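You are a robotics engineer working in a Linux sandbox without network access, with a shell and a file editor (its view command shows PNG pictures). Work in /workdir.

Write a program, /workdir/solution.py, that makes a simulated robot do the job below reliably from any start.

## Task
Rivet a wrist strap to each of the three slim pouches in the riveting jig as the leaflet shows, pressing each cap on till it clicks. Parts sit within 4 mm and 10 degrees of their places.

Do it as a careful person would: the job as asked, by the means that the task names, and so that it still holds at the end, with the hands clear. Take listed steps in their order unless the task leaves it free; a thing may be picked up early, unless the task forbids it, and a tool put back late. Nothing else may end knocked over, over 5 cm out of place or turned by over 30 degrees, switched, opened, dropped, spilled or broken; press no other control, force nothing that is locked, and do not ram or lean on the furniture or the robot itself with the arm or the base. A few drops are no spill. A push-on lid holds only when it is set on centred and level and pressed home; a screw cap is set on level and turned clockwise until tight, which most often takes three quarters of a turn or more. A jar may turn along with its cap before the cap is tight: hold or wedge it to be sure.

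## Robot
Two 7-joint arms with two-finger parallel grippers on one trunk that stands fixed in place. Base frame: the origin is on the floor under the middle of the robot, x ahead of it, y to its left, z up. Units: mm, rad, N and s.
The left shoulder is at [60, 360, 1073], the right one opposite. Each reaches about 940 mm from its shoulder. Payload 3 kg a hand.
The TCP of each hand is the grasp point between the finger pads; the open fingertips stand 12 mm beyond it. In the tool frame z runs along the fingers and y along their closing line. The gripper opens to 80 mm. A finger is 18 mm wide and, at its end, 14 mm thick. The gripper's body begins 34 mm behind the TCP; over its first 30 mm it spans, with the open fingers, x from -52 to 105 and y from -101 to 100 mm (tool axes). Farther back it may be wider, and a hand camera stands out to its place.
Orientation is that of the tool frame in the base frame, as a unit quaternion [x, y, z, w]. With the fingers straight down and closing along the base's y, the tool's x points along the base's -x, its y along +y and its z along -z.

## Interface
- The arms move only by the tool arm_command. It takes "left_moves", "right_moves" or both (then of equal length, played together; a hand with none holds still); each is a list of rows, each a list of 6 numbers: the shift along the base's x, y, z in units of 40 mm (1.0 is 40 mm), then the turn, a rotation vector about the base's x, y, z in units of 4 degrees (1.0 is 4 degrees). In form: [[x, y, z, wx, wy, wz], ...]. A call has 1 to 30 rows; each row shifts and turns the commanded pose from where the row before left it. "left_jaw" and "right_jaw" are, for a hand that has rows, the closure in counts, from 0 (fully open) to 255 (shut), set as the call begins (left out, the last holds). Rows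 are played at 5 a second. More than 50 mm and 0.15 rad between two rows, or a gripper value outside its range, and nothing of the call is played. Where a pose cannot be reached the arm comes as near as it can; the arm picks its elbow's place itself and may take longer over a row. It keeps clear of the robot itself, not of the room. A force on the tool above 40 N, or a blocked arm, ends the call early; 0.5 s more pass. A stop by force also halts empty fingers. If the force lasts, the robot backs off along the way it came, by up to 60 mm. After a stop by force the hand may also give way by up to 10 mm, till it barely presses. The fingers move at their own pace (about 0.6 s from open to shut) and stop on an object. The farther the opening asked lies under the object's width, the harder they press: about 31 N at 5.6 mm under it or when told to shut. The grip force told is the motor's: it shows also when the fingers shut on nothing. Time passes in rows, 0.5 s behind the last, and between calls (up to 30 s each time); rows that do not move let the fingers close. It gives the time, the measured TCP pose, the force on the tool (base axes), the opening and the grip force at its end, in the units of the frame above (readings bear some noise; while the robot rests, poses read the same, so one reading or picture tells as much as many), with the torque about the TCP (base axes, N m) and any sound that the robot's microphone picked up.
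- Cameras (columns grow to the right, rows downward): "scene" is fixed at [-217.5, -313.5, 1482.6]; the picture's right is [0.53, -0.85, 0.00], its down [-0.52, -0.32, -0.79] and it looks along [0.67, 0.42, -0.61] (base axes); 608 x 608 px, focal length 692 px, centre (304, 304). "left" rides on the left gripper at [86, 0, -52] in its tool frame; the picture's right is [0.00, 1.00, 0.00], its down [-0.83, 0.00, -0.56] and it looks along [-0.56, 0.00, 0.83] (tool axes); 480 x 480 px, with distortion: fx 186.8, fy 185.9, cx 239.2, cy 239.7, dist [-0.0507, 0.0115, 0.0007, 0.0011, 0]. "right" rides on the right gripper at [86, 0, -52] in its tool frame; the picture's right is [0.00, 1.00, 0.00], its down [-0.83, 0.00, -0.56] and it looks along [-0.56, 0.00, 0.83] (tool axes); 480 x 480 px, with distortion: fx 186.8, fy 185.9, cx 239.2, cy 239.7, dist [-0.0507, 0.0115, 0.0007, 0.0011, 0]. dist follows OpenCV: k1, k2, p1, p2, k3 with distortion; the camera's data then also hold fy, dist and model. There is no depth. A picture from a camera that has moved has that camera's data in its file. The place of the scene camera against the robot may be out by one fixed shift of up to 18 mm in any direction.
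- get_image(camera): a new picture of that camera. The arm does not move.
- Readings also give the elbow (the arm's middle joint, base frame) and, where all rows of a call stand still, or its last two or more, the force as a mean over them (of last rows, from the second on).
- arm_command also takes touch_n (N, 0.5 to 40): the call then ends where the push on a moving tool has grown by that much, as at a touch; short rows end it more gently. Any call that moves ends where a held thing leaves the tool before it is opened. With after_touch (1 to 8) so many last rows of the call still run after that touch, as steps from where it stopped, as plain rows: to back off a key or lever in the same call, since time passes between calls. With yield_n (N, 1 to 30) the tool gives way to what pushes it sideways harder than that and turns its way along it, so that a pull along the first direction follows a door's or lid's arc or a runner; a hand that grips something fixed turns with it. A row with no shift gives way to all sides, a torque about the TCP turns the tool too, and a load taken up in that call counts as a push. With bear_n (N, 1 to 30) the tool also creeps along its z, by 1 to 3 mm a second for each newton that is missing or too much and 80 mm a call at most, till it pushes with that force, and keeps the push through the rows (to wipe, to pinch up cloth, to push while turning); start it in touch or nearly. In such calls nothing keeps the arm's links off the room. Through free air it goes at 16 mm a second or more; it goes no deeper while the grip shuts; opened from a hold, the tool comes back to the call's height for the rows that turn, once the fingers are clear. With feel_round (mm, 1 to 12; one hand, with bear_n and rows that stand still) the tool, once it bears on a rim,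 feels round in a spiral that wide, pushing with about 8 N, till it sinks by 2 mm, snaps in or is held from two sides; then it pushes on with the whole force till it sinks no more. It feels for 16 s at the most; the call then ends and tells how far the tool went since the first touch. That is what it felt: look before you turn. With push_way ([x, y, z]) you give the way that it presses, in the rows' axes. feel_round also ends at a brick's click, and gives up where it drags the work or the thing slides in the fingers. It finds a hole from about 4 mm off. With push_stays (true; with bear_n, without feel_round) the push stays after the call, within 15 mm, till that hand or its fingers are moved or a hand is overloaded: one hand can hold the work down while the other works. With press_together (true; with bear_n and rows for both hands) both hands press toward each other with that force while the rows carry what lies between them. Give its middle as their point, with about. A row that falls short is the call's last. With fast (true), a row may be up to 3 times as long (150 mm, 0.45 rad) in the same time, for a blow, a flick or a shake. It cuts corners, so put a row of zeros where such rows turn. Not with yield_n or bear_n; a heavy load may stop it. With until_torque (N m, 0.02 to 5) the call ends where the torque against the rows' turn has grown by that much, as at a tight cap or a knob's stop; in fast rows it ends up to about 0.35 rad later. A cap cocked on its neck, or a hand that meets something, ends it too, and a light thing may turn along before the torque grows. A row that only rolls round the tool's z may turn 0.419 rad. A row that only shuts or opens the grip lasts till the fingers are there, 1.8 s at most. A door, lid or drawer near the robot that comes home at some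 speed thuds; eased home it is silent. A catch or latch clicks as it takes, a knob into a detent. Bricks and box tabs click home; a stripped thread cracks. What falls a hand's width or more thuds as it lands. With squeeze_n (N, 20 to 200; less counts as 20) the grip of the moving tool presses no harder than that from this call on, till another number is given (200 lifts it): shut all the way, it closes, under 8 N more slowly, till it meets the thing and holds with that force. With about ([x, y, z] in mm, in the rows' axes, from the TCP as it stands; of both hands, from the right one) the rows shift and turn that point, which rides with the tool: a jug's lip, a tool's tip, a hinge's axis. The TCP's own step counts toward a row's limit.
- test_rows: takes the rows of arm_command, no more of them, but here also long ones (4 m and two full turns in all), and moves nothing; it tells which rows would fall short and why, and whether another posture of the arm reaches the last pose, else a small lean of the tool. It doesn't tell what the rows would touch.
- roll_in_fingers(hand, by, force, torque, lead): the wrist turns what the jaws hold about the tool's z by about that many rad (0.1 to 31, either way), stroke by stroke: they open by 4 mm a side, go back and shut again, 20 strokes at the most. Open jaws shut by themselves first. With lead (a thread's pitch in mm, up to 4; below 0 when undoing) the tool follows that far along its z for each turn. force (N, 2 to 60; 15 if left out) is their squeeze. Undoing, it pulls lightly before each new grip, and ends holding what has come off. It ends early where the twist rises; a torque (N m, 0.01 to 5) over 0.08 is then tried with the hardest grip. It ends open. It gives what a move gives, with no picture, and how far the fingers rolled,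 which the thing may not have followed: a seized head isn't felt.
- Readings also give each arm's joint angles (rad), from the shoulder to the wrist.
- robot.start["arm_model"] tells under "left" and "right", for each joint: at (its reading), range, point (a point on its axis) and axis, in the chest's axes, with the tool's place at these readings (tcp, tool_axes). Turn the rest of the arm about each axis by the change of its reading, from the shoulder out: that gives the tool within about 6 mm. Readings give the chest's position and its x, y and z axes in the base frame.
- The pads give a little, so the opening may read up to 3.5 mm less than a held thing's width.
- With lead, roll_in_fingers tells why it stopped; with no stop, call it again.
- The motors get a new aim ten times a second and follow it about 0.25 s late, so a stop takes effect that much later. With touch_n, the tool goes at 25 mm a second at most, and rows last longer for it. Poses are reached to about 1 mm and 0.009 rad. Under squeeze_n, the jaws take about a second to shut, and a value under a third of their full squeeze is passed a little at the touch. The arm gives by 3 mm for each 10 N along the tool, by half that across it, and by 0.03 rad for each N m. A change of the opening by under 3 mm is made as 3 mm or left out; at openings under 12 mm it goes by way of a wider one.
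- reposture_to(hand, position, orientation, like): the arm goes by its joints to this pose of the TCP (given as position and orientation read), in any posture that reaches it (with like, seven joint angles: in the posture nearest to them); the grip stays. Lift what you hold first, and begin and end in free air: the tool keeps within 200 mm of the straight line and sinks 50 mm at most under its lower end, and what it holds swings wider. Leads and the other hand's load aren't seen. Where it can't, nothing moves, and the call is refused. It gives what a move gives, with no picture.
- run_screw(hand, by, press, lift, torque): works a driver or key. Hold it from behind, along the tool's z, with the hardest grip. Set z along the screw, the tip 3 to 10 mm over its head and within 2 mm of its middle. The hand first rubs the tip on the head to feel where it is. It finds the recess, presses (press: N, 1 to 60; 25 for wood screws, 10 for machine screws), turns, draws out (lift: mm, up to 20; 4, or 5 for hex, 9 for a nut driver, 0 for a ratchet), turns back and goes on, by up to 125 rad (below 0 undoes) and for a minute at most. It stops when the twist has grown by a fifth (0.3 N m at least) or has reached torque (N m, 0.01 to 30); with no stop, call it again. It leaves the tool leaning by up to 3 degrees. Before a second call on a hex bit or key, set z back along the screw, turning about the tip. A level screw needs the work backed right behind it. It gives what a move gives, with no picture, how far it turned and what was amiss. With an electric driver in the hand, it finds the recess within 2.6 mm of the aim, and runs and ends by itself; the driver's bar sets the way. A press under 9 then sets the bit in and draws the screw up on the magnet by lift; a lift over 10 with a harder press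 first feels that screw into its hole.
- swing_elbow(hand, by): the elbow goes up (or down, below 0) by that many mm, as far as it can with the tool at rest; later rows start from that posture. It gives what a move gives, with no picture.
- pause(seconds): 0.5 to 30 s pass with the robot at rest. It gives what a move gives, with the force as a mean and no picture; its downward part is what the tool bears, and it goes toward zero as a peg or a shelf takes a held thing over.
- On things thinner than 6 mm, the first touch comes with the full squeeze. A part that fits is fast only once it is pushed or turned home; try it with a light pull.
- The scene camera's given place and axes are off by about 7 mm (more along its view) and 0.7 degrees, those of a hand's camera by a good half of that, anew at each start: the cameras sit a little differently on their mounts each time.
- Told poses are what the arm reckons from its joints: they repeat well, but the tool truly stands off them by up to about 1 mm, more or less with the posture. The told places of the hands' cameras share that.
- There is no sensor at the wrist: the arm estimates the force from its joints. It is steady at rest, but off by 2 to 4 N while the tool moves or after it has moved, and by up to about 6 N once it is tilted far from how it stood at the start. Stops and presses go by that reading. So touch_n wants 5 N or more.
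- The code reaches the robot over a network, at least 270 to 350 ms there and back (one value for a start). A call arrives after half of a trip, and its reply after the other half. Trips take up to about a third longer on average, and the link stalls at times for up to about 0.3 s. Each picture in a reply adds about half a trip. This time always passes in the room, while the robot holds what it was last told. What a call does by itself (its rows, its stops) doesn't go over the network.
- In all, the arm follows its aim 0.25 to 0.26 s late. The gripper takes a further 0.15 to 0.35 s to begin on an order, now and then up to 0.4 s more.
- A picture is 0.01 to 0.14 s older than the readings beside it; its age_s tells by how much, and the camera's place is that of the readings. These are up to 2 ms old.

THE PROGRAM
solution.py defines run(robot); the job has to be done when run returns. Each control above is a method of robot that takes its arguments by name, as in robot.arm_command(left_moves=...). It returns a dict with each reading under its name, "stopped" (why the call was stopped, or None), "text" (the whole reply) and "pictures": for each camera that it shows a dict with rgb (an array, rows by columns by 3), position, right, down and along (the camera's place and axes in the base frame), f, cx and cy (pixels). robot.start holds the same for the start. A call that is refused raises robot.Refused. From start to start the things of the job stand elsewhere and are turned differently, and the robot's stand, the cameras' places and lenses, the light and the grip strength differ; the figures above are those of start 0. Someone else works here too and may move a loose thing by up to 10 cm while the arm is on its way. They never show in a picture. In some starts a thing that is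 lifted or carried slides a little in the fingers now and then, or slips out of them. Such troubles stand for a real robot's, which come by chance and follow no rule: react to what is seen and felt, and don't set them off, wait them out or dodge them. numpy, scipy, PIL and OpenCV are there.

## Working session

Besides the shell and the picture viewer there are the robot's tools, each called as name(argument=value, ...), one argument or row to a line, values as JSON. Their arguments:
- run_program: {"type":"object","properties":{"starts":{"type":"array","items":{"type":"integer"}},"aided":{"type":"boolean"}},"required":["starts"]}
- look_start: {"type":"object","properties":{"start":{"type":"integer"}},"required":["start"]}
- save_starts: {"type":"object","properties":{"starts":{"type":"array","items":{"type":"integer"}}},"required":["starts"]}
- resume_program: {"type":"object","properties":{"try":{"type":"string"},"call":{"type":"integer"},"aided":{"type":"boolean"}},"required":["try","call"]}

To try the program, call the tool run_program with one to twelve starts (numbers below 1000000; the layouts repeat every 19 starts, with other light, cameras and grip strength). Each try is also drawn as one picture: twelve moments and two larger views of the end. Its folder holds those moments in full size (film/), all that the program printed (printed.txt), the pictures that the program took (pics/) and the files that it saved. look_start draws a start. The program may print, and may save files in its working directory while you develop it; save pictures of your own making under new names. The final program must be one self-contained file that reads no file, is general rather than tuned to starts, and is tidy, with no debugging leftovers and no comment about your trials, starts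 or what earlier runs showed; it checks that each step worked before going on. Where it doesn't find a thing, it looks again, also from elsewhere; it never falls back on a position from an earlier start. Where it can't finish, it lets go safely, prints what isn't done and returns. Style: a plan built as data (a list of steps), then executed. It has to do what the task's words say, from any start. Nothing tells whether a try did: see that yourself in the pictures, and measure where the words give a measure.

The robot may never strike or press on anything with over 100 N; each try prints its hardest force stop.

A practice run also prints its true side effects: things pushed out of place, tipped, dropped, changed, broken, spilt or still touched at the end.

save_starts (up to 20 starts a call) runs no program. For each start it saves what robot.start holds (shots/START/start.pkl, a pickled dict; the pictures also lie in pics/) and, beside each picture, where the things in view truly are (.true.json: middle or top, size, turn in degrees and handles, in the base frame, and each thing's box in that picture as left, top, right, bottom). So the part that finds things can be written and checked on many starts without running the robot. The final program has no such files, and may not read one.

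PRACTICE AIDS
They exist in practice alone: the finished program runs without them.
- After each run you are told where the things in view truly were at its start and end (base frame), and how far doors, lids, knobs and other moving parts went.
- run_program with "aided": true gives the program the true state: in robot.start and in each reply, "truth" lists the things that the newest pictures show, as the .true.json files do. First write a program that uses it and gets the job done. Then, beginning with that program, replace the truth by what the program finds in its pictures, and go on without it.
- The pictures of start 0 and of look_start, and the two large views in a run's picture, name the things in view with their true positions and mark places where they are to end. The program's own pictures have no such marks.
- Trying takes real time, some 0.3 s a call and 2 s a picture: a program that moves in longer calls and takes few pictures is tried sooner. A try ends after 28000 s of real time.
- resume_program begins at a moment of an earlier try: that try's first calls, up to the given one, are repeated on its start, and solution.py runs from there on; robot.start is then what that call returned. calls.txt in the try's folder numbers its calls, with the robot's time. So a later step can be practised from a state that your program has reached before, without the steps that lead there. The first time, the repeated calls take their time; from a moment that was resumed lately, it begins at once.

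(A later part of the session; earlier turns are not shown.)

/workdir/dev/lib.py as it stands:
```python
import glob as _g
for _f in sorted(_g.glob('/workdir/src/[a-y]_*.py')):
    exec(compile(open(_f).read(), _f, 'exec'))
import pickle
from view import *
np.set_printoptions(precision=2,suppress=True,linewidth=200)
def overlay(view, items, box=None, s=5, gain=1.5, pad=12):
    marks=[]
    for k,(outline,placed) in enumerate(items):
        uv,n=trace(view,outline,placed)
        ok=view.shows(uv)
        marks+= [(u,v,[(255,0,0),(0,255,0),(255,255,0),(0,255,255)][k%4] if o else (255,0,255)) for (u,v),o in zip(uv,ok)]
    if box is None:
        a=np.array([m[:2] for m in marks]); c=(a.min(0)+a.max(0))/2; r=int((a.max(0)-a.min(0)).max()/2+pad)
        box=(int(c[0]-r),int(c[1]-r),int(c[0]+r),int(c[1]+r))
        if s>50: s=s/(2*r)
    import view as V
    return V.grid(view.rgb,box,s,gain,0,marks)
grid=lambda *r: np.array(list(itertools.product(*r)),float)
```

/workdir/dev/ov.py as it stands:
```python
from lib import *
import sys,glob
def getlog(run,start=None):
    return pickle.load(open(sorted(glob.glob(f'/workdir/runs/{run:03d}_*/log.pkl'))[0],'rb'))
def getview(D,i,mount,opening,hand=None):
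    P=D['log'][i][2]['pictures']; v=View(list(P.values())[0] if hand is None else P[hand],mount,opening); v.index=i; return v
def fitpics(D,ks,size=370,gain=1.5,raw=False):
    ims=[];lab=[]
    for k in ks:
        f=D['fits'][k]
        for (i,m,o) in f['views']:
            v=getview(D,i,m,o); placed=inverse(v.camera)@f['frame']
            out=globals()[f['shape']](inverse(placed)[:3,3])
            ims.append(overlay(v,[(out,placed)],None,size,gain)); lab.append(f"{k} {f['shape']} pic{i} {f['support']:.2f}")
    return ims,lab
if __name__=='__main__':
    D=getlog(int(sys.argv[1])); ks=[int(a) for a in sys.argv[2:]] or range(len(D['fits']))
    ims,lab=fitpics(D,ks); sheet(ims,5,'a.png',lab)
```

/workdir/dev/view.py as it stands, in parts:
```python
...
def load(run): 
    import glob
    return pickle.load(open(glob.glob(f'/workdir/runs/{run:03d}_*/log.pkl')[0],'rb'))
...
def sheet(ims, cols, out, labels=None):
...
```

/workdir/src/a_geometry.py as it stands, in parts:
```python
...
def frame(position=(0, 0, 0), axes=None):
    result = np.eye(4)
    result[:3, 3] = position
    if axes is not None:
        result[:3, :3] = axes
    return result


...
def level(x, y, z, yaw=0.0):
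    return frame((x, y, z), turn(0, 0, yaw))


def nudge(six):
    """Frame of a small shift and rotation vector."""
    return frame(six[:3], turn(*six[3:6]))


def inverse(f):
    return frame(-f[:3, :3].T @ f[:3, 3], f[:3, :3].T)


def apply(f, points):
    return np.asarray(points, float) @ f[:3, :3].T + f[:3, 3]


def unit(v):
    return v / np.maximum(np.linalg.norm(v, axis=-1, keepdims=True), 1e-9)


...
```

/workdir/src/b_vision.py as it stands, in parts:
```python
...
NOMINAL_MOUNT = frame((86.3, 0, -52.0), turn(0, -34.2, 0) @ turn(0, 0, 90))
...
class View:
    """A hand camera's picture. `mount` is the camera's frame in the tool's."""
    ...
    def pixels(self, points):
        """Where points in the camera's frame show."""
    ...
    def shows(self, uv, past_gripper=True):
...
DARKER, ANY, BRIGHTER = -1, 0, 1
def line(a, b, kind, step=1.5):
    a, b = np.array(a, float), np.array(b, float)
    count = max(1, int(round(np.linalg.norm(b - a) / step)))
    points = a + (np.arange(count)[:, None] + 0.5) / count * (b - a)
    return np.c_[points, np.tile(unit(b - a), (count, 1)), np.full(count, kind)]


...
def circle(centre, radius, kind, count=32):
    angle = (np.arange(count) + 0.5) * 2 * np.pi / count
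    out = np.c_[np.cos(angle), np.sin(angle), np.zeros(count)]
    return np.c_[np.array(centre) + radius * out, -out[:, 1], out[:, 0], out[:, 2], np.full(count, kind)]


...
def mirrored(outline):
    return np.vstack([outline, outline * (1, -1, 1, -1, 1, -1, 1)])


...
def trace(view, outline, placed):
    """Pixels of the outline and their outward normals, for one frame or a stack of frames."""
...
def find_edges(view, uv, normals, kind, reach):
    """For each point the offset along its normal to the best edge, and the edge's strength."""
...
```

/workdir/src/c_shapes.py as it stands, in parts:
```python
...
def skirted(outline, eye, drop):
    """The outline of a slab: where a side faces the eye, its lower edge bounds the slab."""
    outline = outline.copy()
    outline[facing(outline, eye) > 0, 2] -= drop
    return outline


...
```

```bash
cd /workdir/dev; cat > t7.py <<'E'
from ov import *
from scipy.optimize import least_squares
M=NOMINAL_MOUNT@nudge((0.33,-1.03,6.32,0.16,-0.51,-0.13))
L=load(6); D=getlog(9)
V=[View(pic(L,i),M,80.) for i in (15,17,19,29)]+[getview(D,i,M,32.) for i in (36,38)]
def tabm(p):
    h,far,w,nk,se,sx,sz,sr,hs,fw,cx,cy,bx,by,nx=p
    def shape(eye):
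        half=[(far,0),(far,fw),(cx,cy),(0,w),(bx,by),(nx,5.5),(-17.5,5.5)]
        def pl(P,z,n): return np.vstack([line((*a,z),(*b,z),DARKER,np.hypot(a[0]-b[0],a[1]-b[1])/k) for a,b,k in zip(P,P[1:],n)])
        e1=skirted(mirrored(np.vstack([pl(half,h,(4,7,4,4,8,3)),pl([(nk,5),(nk,0)],h,(4,))])),eye,h)
        e2=skirted(mirrored(np.vstack([pl([(se,0),(se,3.8)],hs,(3,)),pl([(-33,4),(-39,4)],hs,(4,)),pl([(-49,4),(-56,4)],hs,(4,))])),eye,hs)
        o=[e1,e2,circle((sx,0,sz),sr,BRIGHTER,16)]
        if unit(eye)[2]>0.9: o.append(circle((0,0,h),2.45,DARKER,20))
        return np.vstack(o)
    return shape
def refine(V,model,p0,base,names,sig):
    p=np.array(p0,float); n=len(p); x=np.r_[p,0,0,0,np.zeros(3*len(V))]
    def placed(x,k): return inverse(V[k].camera)@base@level(x[n],x[n+1],0,x[n+2])@frame(x[n+3+3*k:n+6+3*k])
    eyes=[inverse(placed(x,k))[:3,3] for k in range(len(V))]
    for reach in (4,3,2,1.5,1.5,1.5):
        T=[]
        for k,v in enumerate(V):
            o=model(x[:n])(eyes[k]); uv,nn=trace(v,o,placed(x,k)); ok=v.shows(uv)
            off,st=find_edges(v,uv,nn,o[:,6],reach); T.append((uv+off[:,None]*nn,nn,ok*np.clip(st/0.08,0,1)))
        def res(y):
            r=[]
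            for k,v in enumerate(V):
                o=model(y[:n])(eyes[k])
                if len(o)!=len(T[k][0]): o=model(x[:n])(eyes[k])
                r.append(((v.pixels(apply(placed(y,k),o[:,:3]))-T[k][0])*T[k][1]).sum(1)*T[k][2])
            return np.r_[np.concatenate(r),(y[:n]-p)/sig,y[n+3:]/0.25]
        x=least_squares(res,x,loss='cauchy',f_scale=reach/3,diff_step=None,max_nfev=12).x
    print({a:round(b,2) for a,b in zip(names,x[:n])},x[n:n+3],x[n+3:].reshape(-1,3))
    return [overlay(v,[(model(x[:n])(eyes[k]),placed(x,k))],None,470,2) for k,v in enumerate(V)]
if __name__=='__main__':
    ims=refine(V,tabm,(4.7,10.7,11.2,-20.6,-28.9,-44,5.5,3.8,4.7,5,4.5,10.8,-5.5,10.9,-13.5),level(368,10.6,761,3.7),'h far w nk se sx sz sr hs fw cx cy bx by nx'.split(),2)
    sheet(ims,3,'a.png')
E
python t7.py
```

```text
{'h': np.float64(3.38), 'far': np.float64(10.91), 'w': np.float64(11.55), 'nk': np.float64(-21.05), 'se': np.float64(-28.49), 'sx': np.float64(-44.2), 'sz': np.float64(5.25), 'sr': np.float64(3.69), 'hs': np.float64(4.24), 'fw': np.float64(5.83), 'cx': np.float64(4.22), 'cy': np.float64(11.23), 'bx': np.float64(-5.83), 'by': np.float64(11.45), 'nx': np.float64(-14.48)} [ 0.6   0.01 -0.05] [[ 0.   -0.22  0.21]
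 [-0.01 -0.02  0.03]
 [ 0.09  0.04  0.33]
 [-0.5  -0.78  0.02]
 [-0.41  0.04  0.02]
 [ 0.02  0.02  0.07]]
```

View /workdir/tmp/a.png

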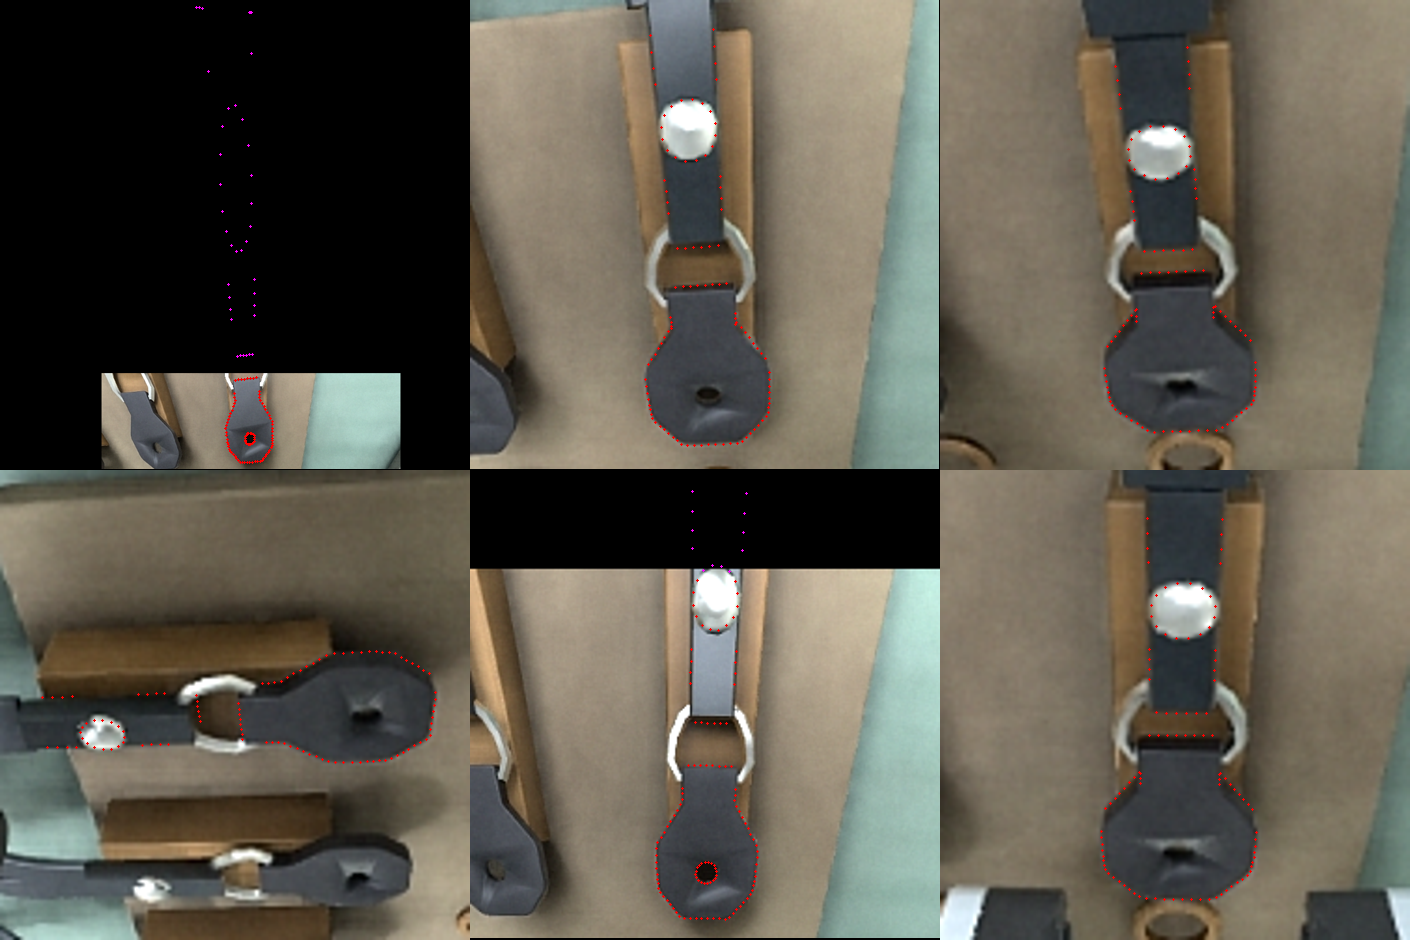

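```bash
cd /workdir/dev; cat > t8.py <<'E'
from t7 import *
def capm(p):
    R,z0,top,e=p
    t=np.radians(np.linspace(0,90,10)); r=R*np.cos(t)**e; z=z0+(top-z0)*np.sin(t)**e
    def shape(eye):
        # support points of a smooth body for directions round the line of sight
        a=unit(eye-(0,0,5)); right=unit(np.cross((0.001,0.002,1),a)); up=np.cross(a,right)
        ang=np.radians(np.linspace(-10,190,41)) if a[2]<0.95 else np.radians(np.linspace(0,360,41))
        n=np.cos(ang)[:,None]*right+np.sin(ang)[:,None]*up+0.06*a
        tt=np.radians(np.linspace(0,90,400)); rr=R*np.abs(np.cos(tt))**e; zz=z0+(top-z0)*np.sin(tt)**e
        h=np.hypot(n[:,0],n[:,1]); s=h[:,None]*rr+n[:,2:]*zz; w=np.exp((s-s.max(1,keepdims=True))*60); w/=w.sum(1,keepdims=True)
        P=np.c_[n[:,:2]/h[:,None]*(w@rr)[:,None],w@zz]
        T=-np.sin(ang)[:,None]*right+np.cos(ang)[:,None]*up
        return np.c_[P,T,np.zeros(len(P))]
    return shape
V=[View(pic(L,i),M,80.) for i in (23,25,27,21)]
ims=refine(V,capm,(6.4,4,7,1.),level(468.2,-33,759),'R z0 top e'.split(),np.array([1,2,1,.3]))
V=[View(pic(L,i),M,80.) for i in (25,27)]+[getview(D,i,M,26.) for i in (57,59,61)]
ims+=refine(V,capm,(6.4,4,7,1.),level(464.7,17,759),'R z0 top e'.split(),np.array([1,2,1,.3]))
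sheet([i.resize((370,370)) for i in ims],5,'a.png')
E
python t8.py
```

```text
{'R': np.float64(6.75), 'z0': np.float64(-3.12), 'top': np.float64(6.61), 'e': np.float64(0.35)} [ -1.09  -0.06 -25.01] [[-0.02  0.03  0.02]
 [-0.01 -0.   -0.  ]
 [ 0.28  0.02 -0.01]
 [-1.04 -0.05 -0.02]]
{'R': np.float64(6.79), 'z0': np.float64(1.38), 'top': np.float64(7.02), 'e': np.float64(0.5)} [ -1.09  -0.43 -28.62] [[ 0.06 -0.06 -0.06]
 [-0.01 -0.46  0.02]
 [-0.01  1.32 -0.  ]
 [-0.47  0.2  -0.01]
 [-0.    0.01  0.04]]
```

View /workdir/tmp/a.png

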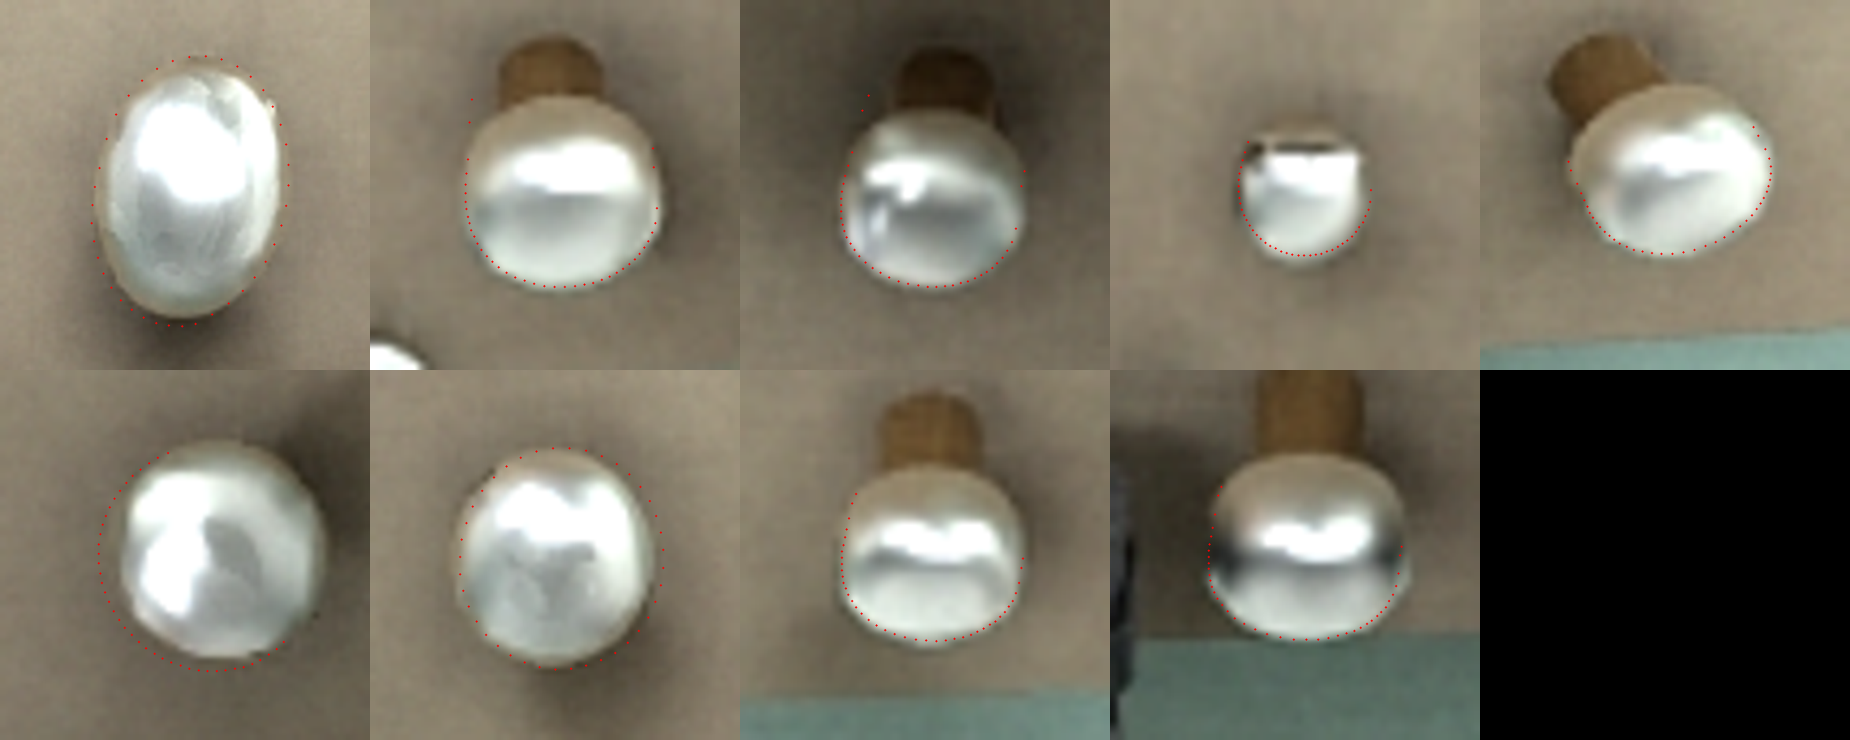

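```bash
cd /workdir; ls; ls src dev; wc -l src/*; cat src/a_geometry.py src/b_vision.py
```

```text
__pycache__
dev
pics
runs
shots
solution.py
src
start0
tmp
dev:
base.py
cal4.pkl
e1.py
e2.py
e3.py
e4.py
geo.py
lib.py
mk.sh
ov.py
rec.py
t1.py
t2.py
t3.py
t4.py
t5.py
t6.py
t7.py
t8.py
view.py
x1.py
x2.py
x3.py
x4.py
xc.py

src:
a_geometry.py
b_vision.py
c_shapes.py
d_hand.py
e_room.py
   92 src/a_geometry.py
  249 src/b_vision.py
  106 src/c_shapes.py
  112 src/d_hand.py
   75 src/e_room.py
  634 total
"""Rivet a wrist strap to each of three pouches in the riveting jig.

The leaflet's order is kept: posts into the anvils, pouches over the posts,
strap tabs over the posts, caps pressed on. Every part is found and measured
by fitting its outline to the hand cameras' pictures. Lengths are in mm and
angles in degrees.
"""
import itertools
import math
import re
from collections import namedtuple

import cv2
import numpy as np
from scipy.spatial.transform import Rotation


# ---------------------------------------------------------------- geometry

def frame(position=(0, 0, 0), axes=None):
    result = np.eye(4)
    result[:3, 3] = position
    if axes is not None:
        result[:3, :3] = axes
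    return result


def turn(*vector):
    """Rotation matrix of a rotation vector."""
    return cv2.Rodrigues(np.radians(np.array(vector, float)))[0]


def level(x, y, z, yaw=0.0):
    return frame((x, y, z), turn(0, 0, yaw))


def nudge(six):
    """Frame of a small shift and rotation vector."""
    return frame(six[:3], turn(*six[3:6]))


def inverse(f):
    return frame(-f[:3, :3].T @ f[:3, 3], f[:3, :3].T)


def apply(f, points):
    return np.asarray(points, float) @ f[:3, :3].T + f[:3, 3]


def unit(v):
    return v / np.maximum(np.linalg.norm(v, axis=-1, keepdims=True), 1e-9)


def wrap(angle):
    return (angle + 180.0) % 360.0 - 180.0


def heading(v):
    return math.degrees(math.atan2(v[1], v[0]))


def yaw_of(f):
    return heading(f[:3, 0])


def lean_of(f):
    """Angle of the frame's z axis from the vertical."""
    return math.degrees(math.acos(np.clip(f[2, 2], -1, 1)))


def apart(a, b):
    """Horizontal distance."""
    return math.hypot(a[0] - b[0], a[1] - b[1])


def span(low, high, step):
    return np.linspace(low, high, int(round((high - low) / step)) + 1)


def corners(low, high):
    return np.array(list(itertools.product(*zip(low, high))), float)


FINGERS_DOWN = np.diag([-1.0, 1.0, -1.0])


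def tool_frame(pose):
    """Frame of a pose (x, y, z, yaw, tilt). At yaw 0 the camera is on the
    robot's side of the hand; a positive tilt raises the camera."""
    return frame(pose[:3], turn(0, 0, pose[3]) @ FINGERS_DOWN @ turn(0, pose[4], 0))


# ---------------------------------------------------------------- pictures

NOMINAL_MOUNT = frame((86.3, 0, -52.0), turn(0, -34.2, 0) @ turn(0, 0, 90))
FINGERTIP = 12.0
FINGER_HULLS = (
    [(x, y, z) for y in (-0.3, 14.6) for x, z in ((9.3, 9.9), (4, 12.3), (-6, 12.3), (-9.3, 8), (-9.3, -6), (9.3, -6))],
    [(x, y, z) for x in (-10.5, 10.5) for y, z in ((7.5, -5), (17, -5), (14, -40), (34, -28))],
)
HAND_BODY = (11.0, 0.0, -34.0)


class View:
    """A hand camera's picture. `mount` is the camera's frame in the tool's."""

    def __init__(self, picture, mount, opening):
        u, _, vt = np.linalg.svd(np.stack([picture['right'], picture['down'], picture['along']], 1))
        self.tool = frame(picture['position'], u @ vt) @ inverse(NOMINAL_MOUNT)
        self.mount = mount
        self.opening = opening
        self.focal = np.array([picture['f'], picture.get('fy', picture['f'])], float)
        self.centre = np.array([picture['cx'], picture['cy']], float)
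        self.dist = [float(d) for d in picture.get('dist', np.zeros(5))]
        self.rgb = np.asarray(picture['rgb'], np.float32)
        self.smooth = cv2.GaussianBlur(self.rgb, (0, 0), 0.7)
        self.hidden = self.gripper_mask()

    @property
    def camera(self):
        return self.tool @ self.mount

    def pixels(self, points):
        """Where points in the camera's frame show."""
        depth = np.maximum(points[..., 2], 1.0)
        x, y = np.clip(points[..., 0] / depth, -3, 3), np.clip(points[..., 1] / depth, -3, 3)
        k1, k2, p1, p2, k3 = self.dist
        r = x * x + y * y
        gain = 1 + r * (k1 + r * (k2 + r * k3))
        bent = np.stack([x * gain + 2 * p1 * x * y + p2 * (r + 2 * x * x),
                         y * gain + 2 * p2 * x * y + p1 * (r + 2 * y * y)], -1)
        return bent * self.focal + self.centre

    def project(self, points):
        return self.pixels(apply(inverse(self.camera), points))

    def gripper_mask(self):
        mask = np.zeros(self.rgb.shape[:2], np.uint8)
        hulls = [(np.array(hull) + (0, self.opening / 2, 0)) * (1, side, 1)
                 for hull in FINGER_HULLS for side in (1, -1)]
        for hull in hulls:
            uv = self.pixels(apply(inverse(self.mount), hull))
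            cv2.fillConvexPoly(mask, cv2.convexHull(np.round(uv * 8).astype(np.int32)), 1, shift=3)
        mask[int(self.pixels(apply(inverse(self.mount), HAND_BODY))[1]) - 6:] = 1
        return cv2.dilate(mask, np.ones((3, 3), np.uint8))

    def shows(self, uv, past_gripper=True):
        rows, columns = self.hidden.shape
        inside = (uv[..., 0] > 3) & (uv[..., 0] < columns - 4) & (uv[..., 1] > 3) & (uv[..., 1] < rows - 4)
        if not past_gripper:
            return inside
        u = np.clip(np.round(uv[..., 0]), 0, columns - 1).astype(int)
        v = np.clip(np.round(uv[..., 1]), 0, rows - 1).astype(int)
        return inside & (self.hidden[v, u] == 0)


def sample(image, uv, method=cv2.INTER_LINEAR):
    uv = uv.astype(np.float32)
    return cv2.remap(image, uv[..., 0], uv[..., 1], method, borderMode=cv2.BORDER_REPLICATE)


# ---------------------------------------------------------------- outlines
# An outline is an array with a row for each point on a thing's edges: the
# point, the edge's direction and the kind of step in colour. Seen from the
# camera, the thing lies to the left of the direction.

DARKER, ANY, BRIGHTER = -1, 0, 1


def line(a, b, kind, step=1.5):
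    a, b = np.array(a, float), np.array(b, float)
    count = max(1, int(round(np.linalg.norm(b - a) / step)))
    points = a + (np.arange(count)[:, None] + 0.5) / count * (b - a)
    return np.c_[points, np.tile(unit(b - a), (count, 1)), np.full(count, kind)]


def polyline(points, z, kind, step=1.5):
    return np.vstack([line((*a, z), (*b, z), kind, step) for a, b in zip(points, points[1:])])


def circle(centre, radius, kind, count=32):
    angle = (np.arange(count) + 0.5) * 2 * np.pi / count
    out = np.c_[np.cos(angle), np.sin(angle), np.zeros(count)]
    return np.c_[np.array(centre) + radius * out, -out[:, 1], out[:, 0], out[:, 2], np.full(count, kind)]


def facing(outline, eye):
    """For level edges: the cosine between the way out of the thing and the way to the eye."""
    out = np.c_[outline[:, 4], -outline[:, 3], np.zeros(len(outline))]
    return (out * unit(eye - outline[:, :3])).sum(1)


def mirrored(outline):
    return np.vstack([outline, outline * (1, -1, 1, -1, 1, -1, 1)])


def finger_outline(opening):
    one = np.vstack([
        line((9, 9.45, -4.5), (9, 9.45, 7.5), DARKER, 0.8),
        line((9, 14.3, -4.5), (9, 14.3, 7.0), BRIGHTER, 1.2),
        line((9, 8.0, 9.7), (9, 2.0, 9.7), DARKER, 0.6),
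        line((-7, 8.0, -6.05), (7, 8.0, -6.05), DARKER, 1.2),
        line((-9, 1.2, -5.5), (-9, 7.0, -5.5), DARKER, 0.6),
    ])
    one[:, 1] += opening / 2
    return mirrored(one)


# ---------------------------------------------------------------- fitting

Sight = namedtuple('Sight', 'view shape place past_gripper', defaults=(True,))
Sight.__doc__ = """One thing in one picture. place(x) gives the thing's frame in the camera's
for the unknowns x; shape(eye) gives its outline as seen from a point in its own frame."""
Fit = namedtuple('Fit', 'x support')


def trace(view, outline, placed):
    """Pixels of the outline and their outward normals, for one frame or a stack of frames."""
    axes = np.swapaxes(placed[..., :3, :3], -1, -2)
    points = outline[:, :3] @ axes + placed[..., None, :3, 3]
    uv = view.pixels(points)
    along = unit(view.pixels(points + 0.2 * outline[:, 3:6] @ axes) - uv)
    return uv, np.stack([-along[..., 1], along[..., 0]], -1)


def contrast(inside, outside, kind):
    """Strength of the step between two colours, against their brightness."""
    step = inside - outside
    light = step.mean(-1)
    tint = np.linalg.norm(step - light[..., None], axis=-1)
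    return np.where(kind == ANY, np.hypot(light, 1.5 * tint), light * kind)


def find_edges(view, uv, normals, kind, reach):
    """For each point the offset along its normal to the best edge, and the edge's strength."""
    offsets = span(-reach - 0.75, reach + 0.75, 0.25)
    profile = sample(view.smooth, uv[:, None] + offsets[:, None] * normals[:, None], cv2.INTER_CUBIC)
    steps = contrast(profile[:, :-4], profile[:, 4:], kind[:, None])
    offsets = offsets[2:-2]
    middle = steps[:, 1:-1]
    peaks = np.where((middle >= steps[:, :-2]) & (middle >= steps[:, 2:]), middle, 0)
    best = (peaks * np.exp(-0.7 * (offsets[1:-1] / reach) ** 2)).argmax(1)
    rows = np.arange(len(uv))
    a, b, c = (steps[rows, best + k] for k in range(3))
    fine = np.clip(0.5 * (a - c) / np.minimum(a - 2 * b + c, -1e-6), -1, 1)
    strength = np.maximum(peaks[rows, best], 0) / (profile.mean((1, 2)) + 20)
    return offsets[best + 1] + 0.25 * fine, strength


def fit(sights, start, spread, reaches=(4, 3, 2, 1.5, 1.5)):
    """Move the unknowns till the outlines lie on the pictures' edges. `spread` is how far each
    may be off its start. Also gives for each sight the share of its outline that met an edge."""
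    start, spread = np.array(start, float), np.array(spread, float)
    x = start.copy()
    support = []
    for reach in reaches:
        found = []
        for sight in sights:
            placed = sight.place(x)
            outline = sight.shape(inverse(placed)[:3, 3])
            uv, normals = trace(sight.view, outline, placed)
            keep = sight.view.shows(uv, sight.past_gripper)
            if keep.sum() < 6:
                found.append(None)
                continue
            outline, uv, normals = outline[keep], uv[keep], normals[keep]
            offset, strength = find_edges(sight.view, uv, normals, outline[:, 6], reach)
            found.append((outline[:, :3], uv + offset[:, None] * normals, normals, np.clip(strength / 0.05, 0, 1) ** 2))
        live = [(sight, f) for sight, f in zip(sights, found) if f]
        if not live:
            return Fit(x, [0.0] * len(sights))

        def misses(values):
            return [((s.view.pixels(apply(s.place(values), f[0])) - f[1]) * f[2]).sum(1) for s, f in live]

        miss = np.concatenate(misses(x))
        slope = np.stack([np.concatenate(misses(x + 0.02 * e)) - miss for e in np.eye(len(x))], 1) / 0.02
        trust = np.concatenate([f[3] for _, f in live])
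        change = np.zeros(len(x))
        for scale in (reach / 2, reach / 3, reach / 4, reach / 4):
            weight = trust / (1 + ((miss + slope @ change) / scale) ** 2) / 0.5 ** 2
            change = -np.linalg.solve(slope.T @ (weight[:, None] * slope) + np.diag(spread ** -2),
                                      slope.T @ (weight * miss) + (x - start) / spread ** 2)
        x = x + change
        shares = iter(float(np.mean(f[3] * (np.abs(m) < 0.7))) for m, (_, f) in zip(misses(x), live))
        support = [next(shares) if f else 0.0 for f in found]
    return Fit(x, support)


def scores(view, outline, placed, blur=1.0, past_gripper=True):
    """How well the outline lies on edges, from 0 to 1, for each of a stack of frames."""
    image = cv2.GaussianBlur(view.rgb, (0, 0), blur)
    result = []
    for first in range(0, len(placed), 2000):
        uv, normals = trace(view, outline, placed[first:first + 2000])
        inside, outside = sample(image, uv - blur * normals), sample(image, uv + blur * normals)
        step = contrast(inside, outside, outline[:, 6]) / ((inside + outside).mean(-1) / 2 + 20)
        seen = view.shows(uv, past_gripper)
        result.append((np.tanh(step / 0.12) * seen).sum(1) / np.maximum(seen.sum(1), 0.5 * len(outline)))
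    return np.concatenate(result)


def shifted(base, shifts):
    """A stack of frames: `base` moved by each shift along the outer axes."""
    stack = np.tile(base, (len(shifts), 1, 1))
    stack[:, :3, 3] += shifts
    return stack


def grid(*ranges):
    return np.array(list(itertools.product(*ranges)), float)


def locate_fingers(view):
    """The camera's frame in the tool's, from the fingers in one picture."""
    outline = finger_outline(view.opening)
    shifts = grid(span(-7, 7, 0.7), span(-7, 7, 0.7), span(-12, 12, 1.0))
    placed = shifted(inverse(NOMINAL_MOUNT), -shifts)
    shift = shifts[scores(view, outline, placed, 1.2, past_gripper=False).argmax()]
    sight = Sight(view, lambda eye: outline, lambda x: inverse(NOMINAL_MOUNT @ nudge(x)), False)
    return fit([sight], (*shift, 0, 0, 0), (3, 3, 3, 0.3, 0.3, 0.3), (2.5, 2, 1.5, 1.5))




Found = namedtuple('Found', 'frame support')
FIXED = 1e-3


def locate(views, shape, guess, spread, search=0.0, reaches=(3, 2, 1.5, 1.5)):
    """A thing's frame from its outline, starting at a guess that may be `search` off sideways.
    `spread` says how freely it shifts along and turns about its own axes."""
    if search:
        steps = span(-search, search, max(0.75, search / 10))
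        stack = shifted(guess, grid(steps, steps, [0]))
        total = sum(scores(view, shape(apply(inverse(guess), view.camera[:3, 3])), inverse(view.camera) @ stack, 1.2)
                    for view in views)
        guess = stack[total.argmax()]
    sights = [Sight(view, shape, lambda x, seen=inverse(view.camera) @ guess: seen @ nudge(x)) for view in views]
    result = fit(sights, np.zeros(6), spread, reaches)
    return Found(guess @ nudge(result.x), float(np.mean(result.support)))
```

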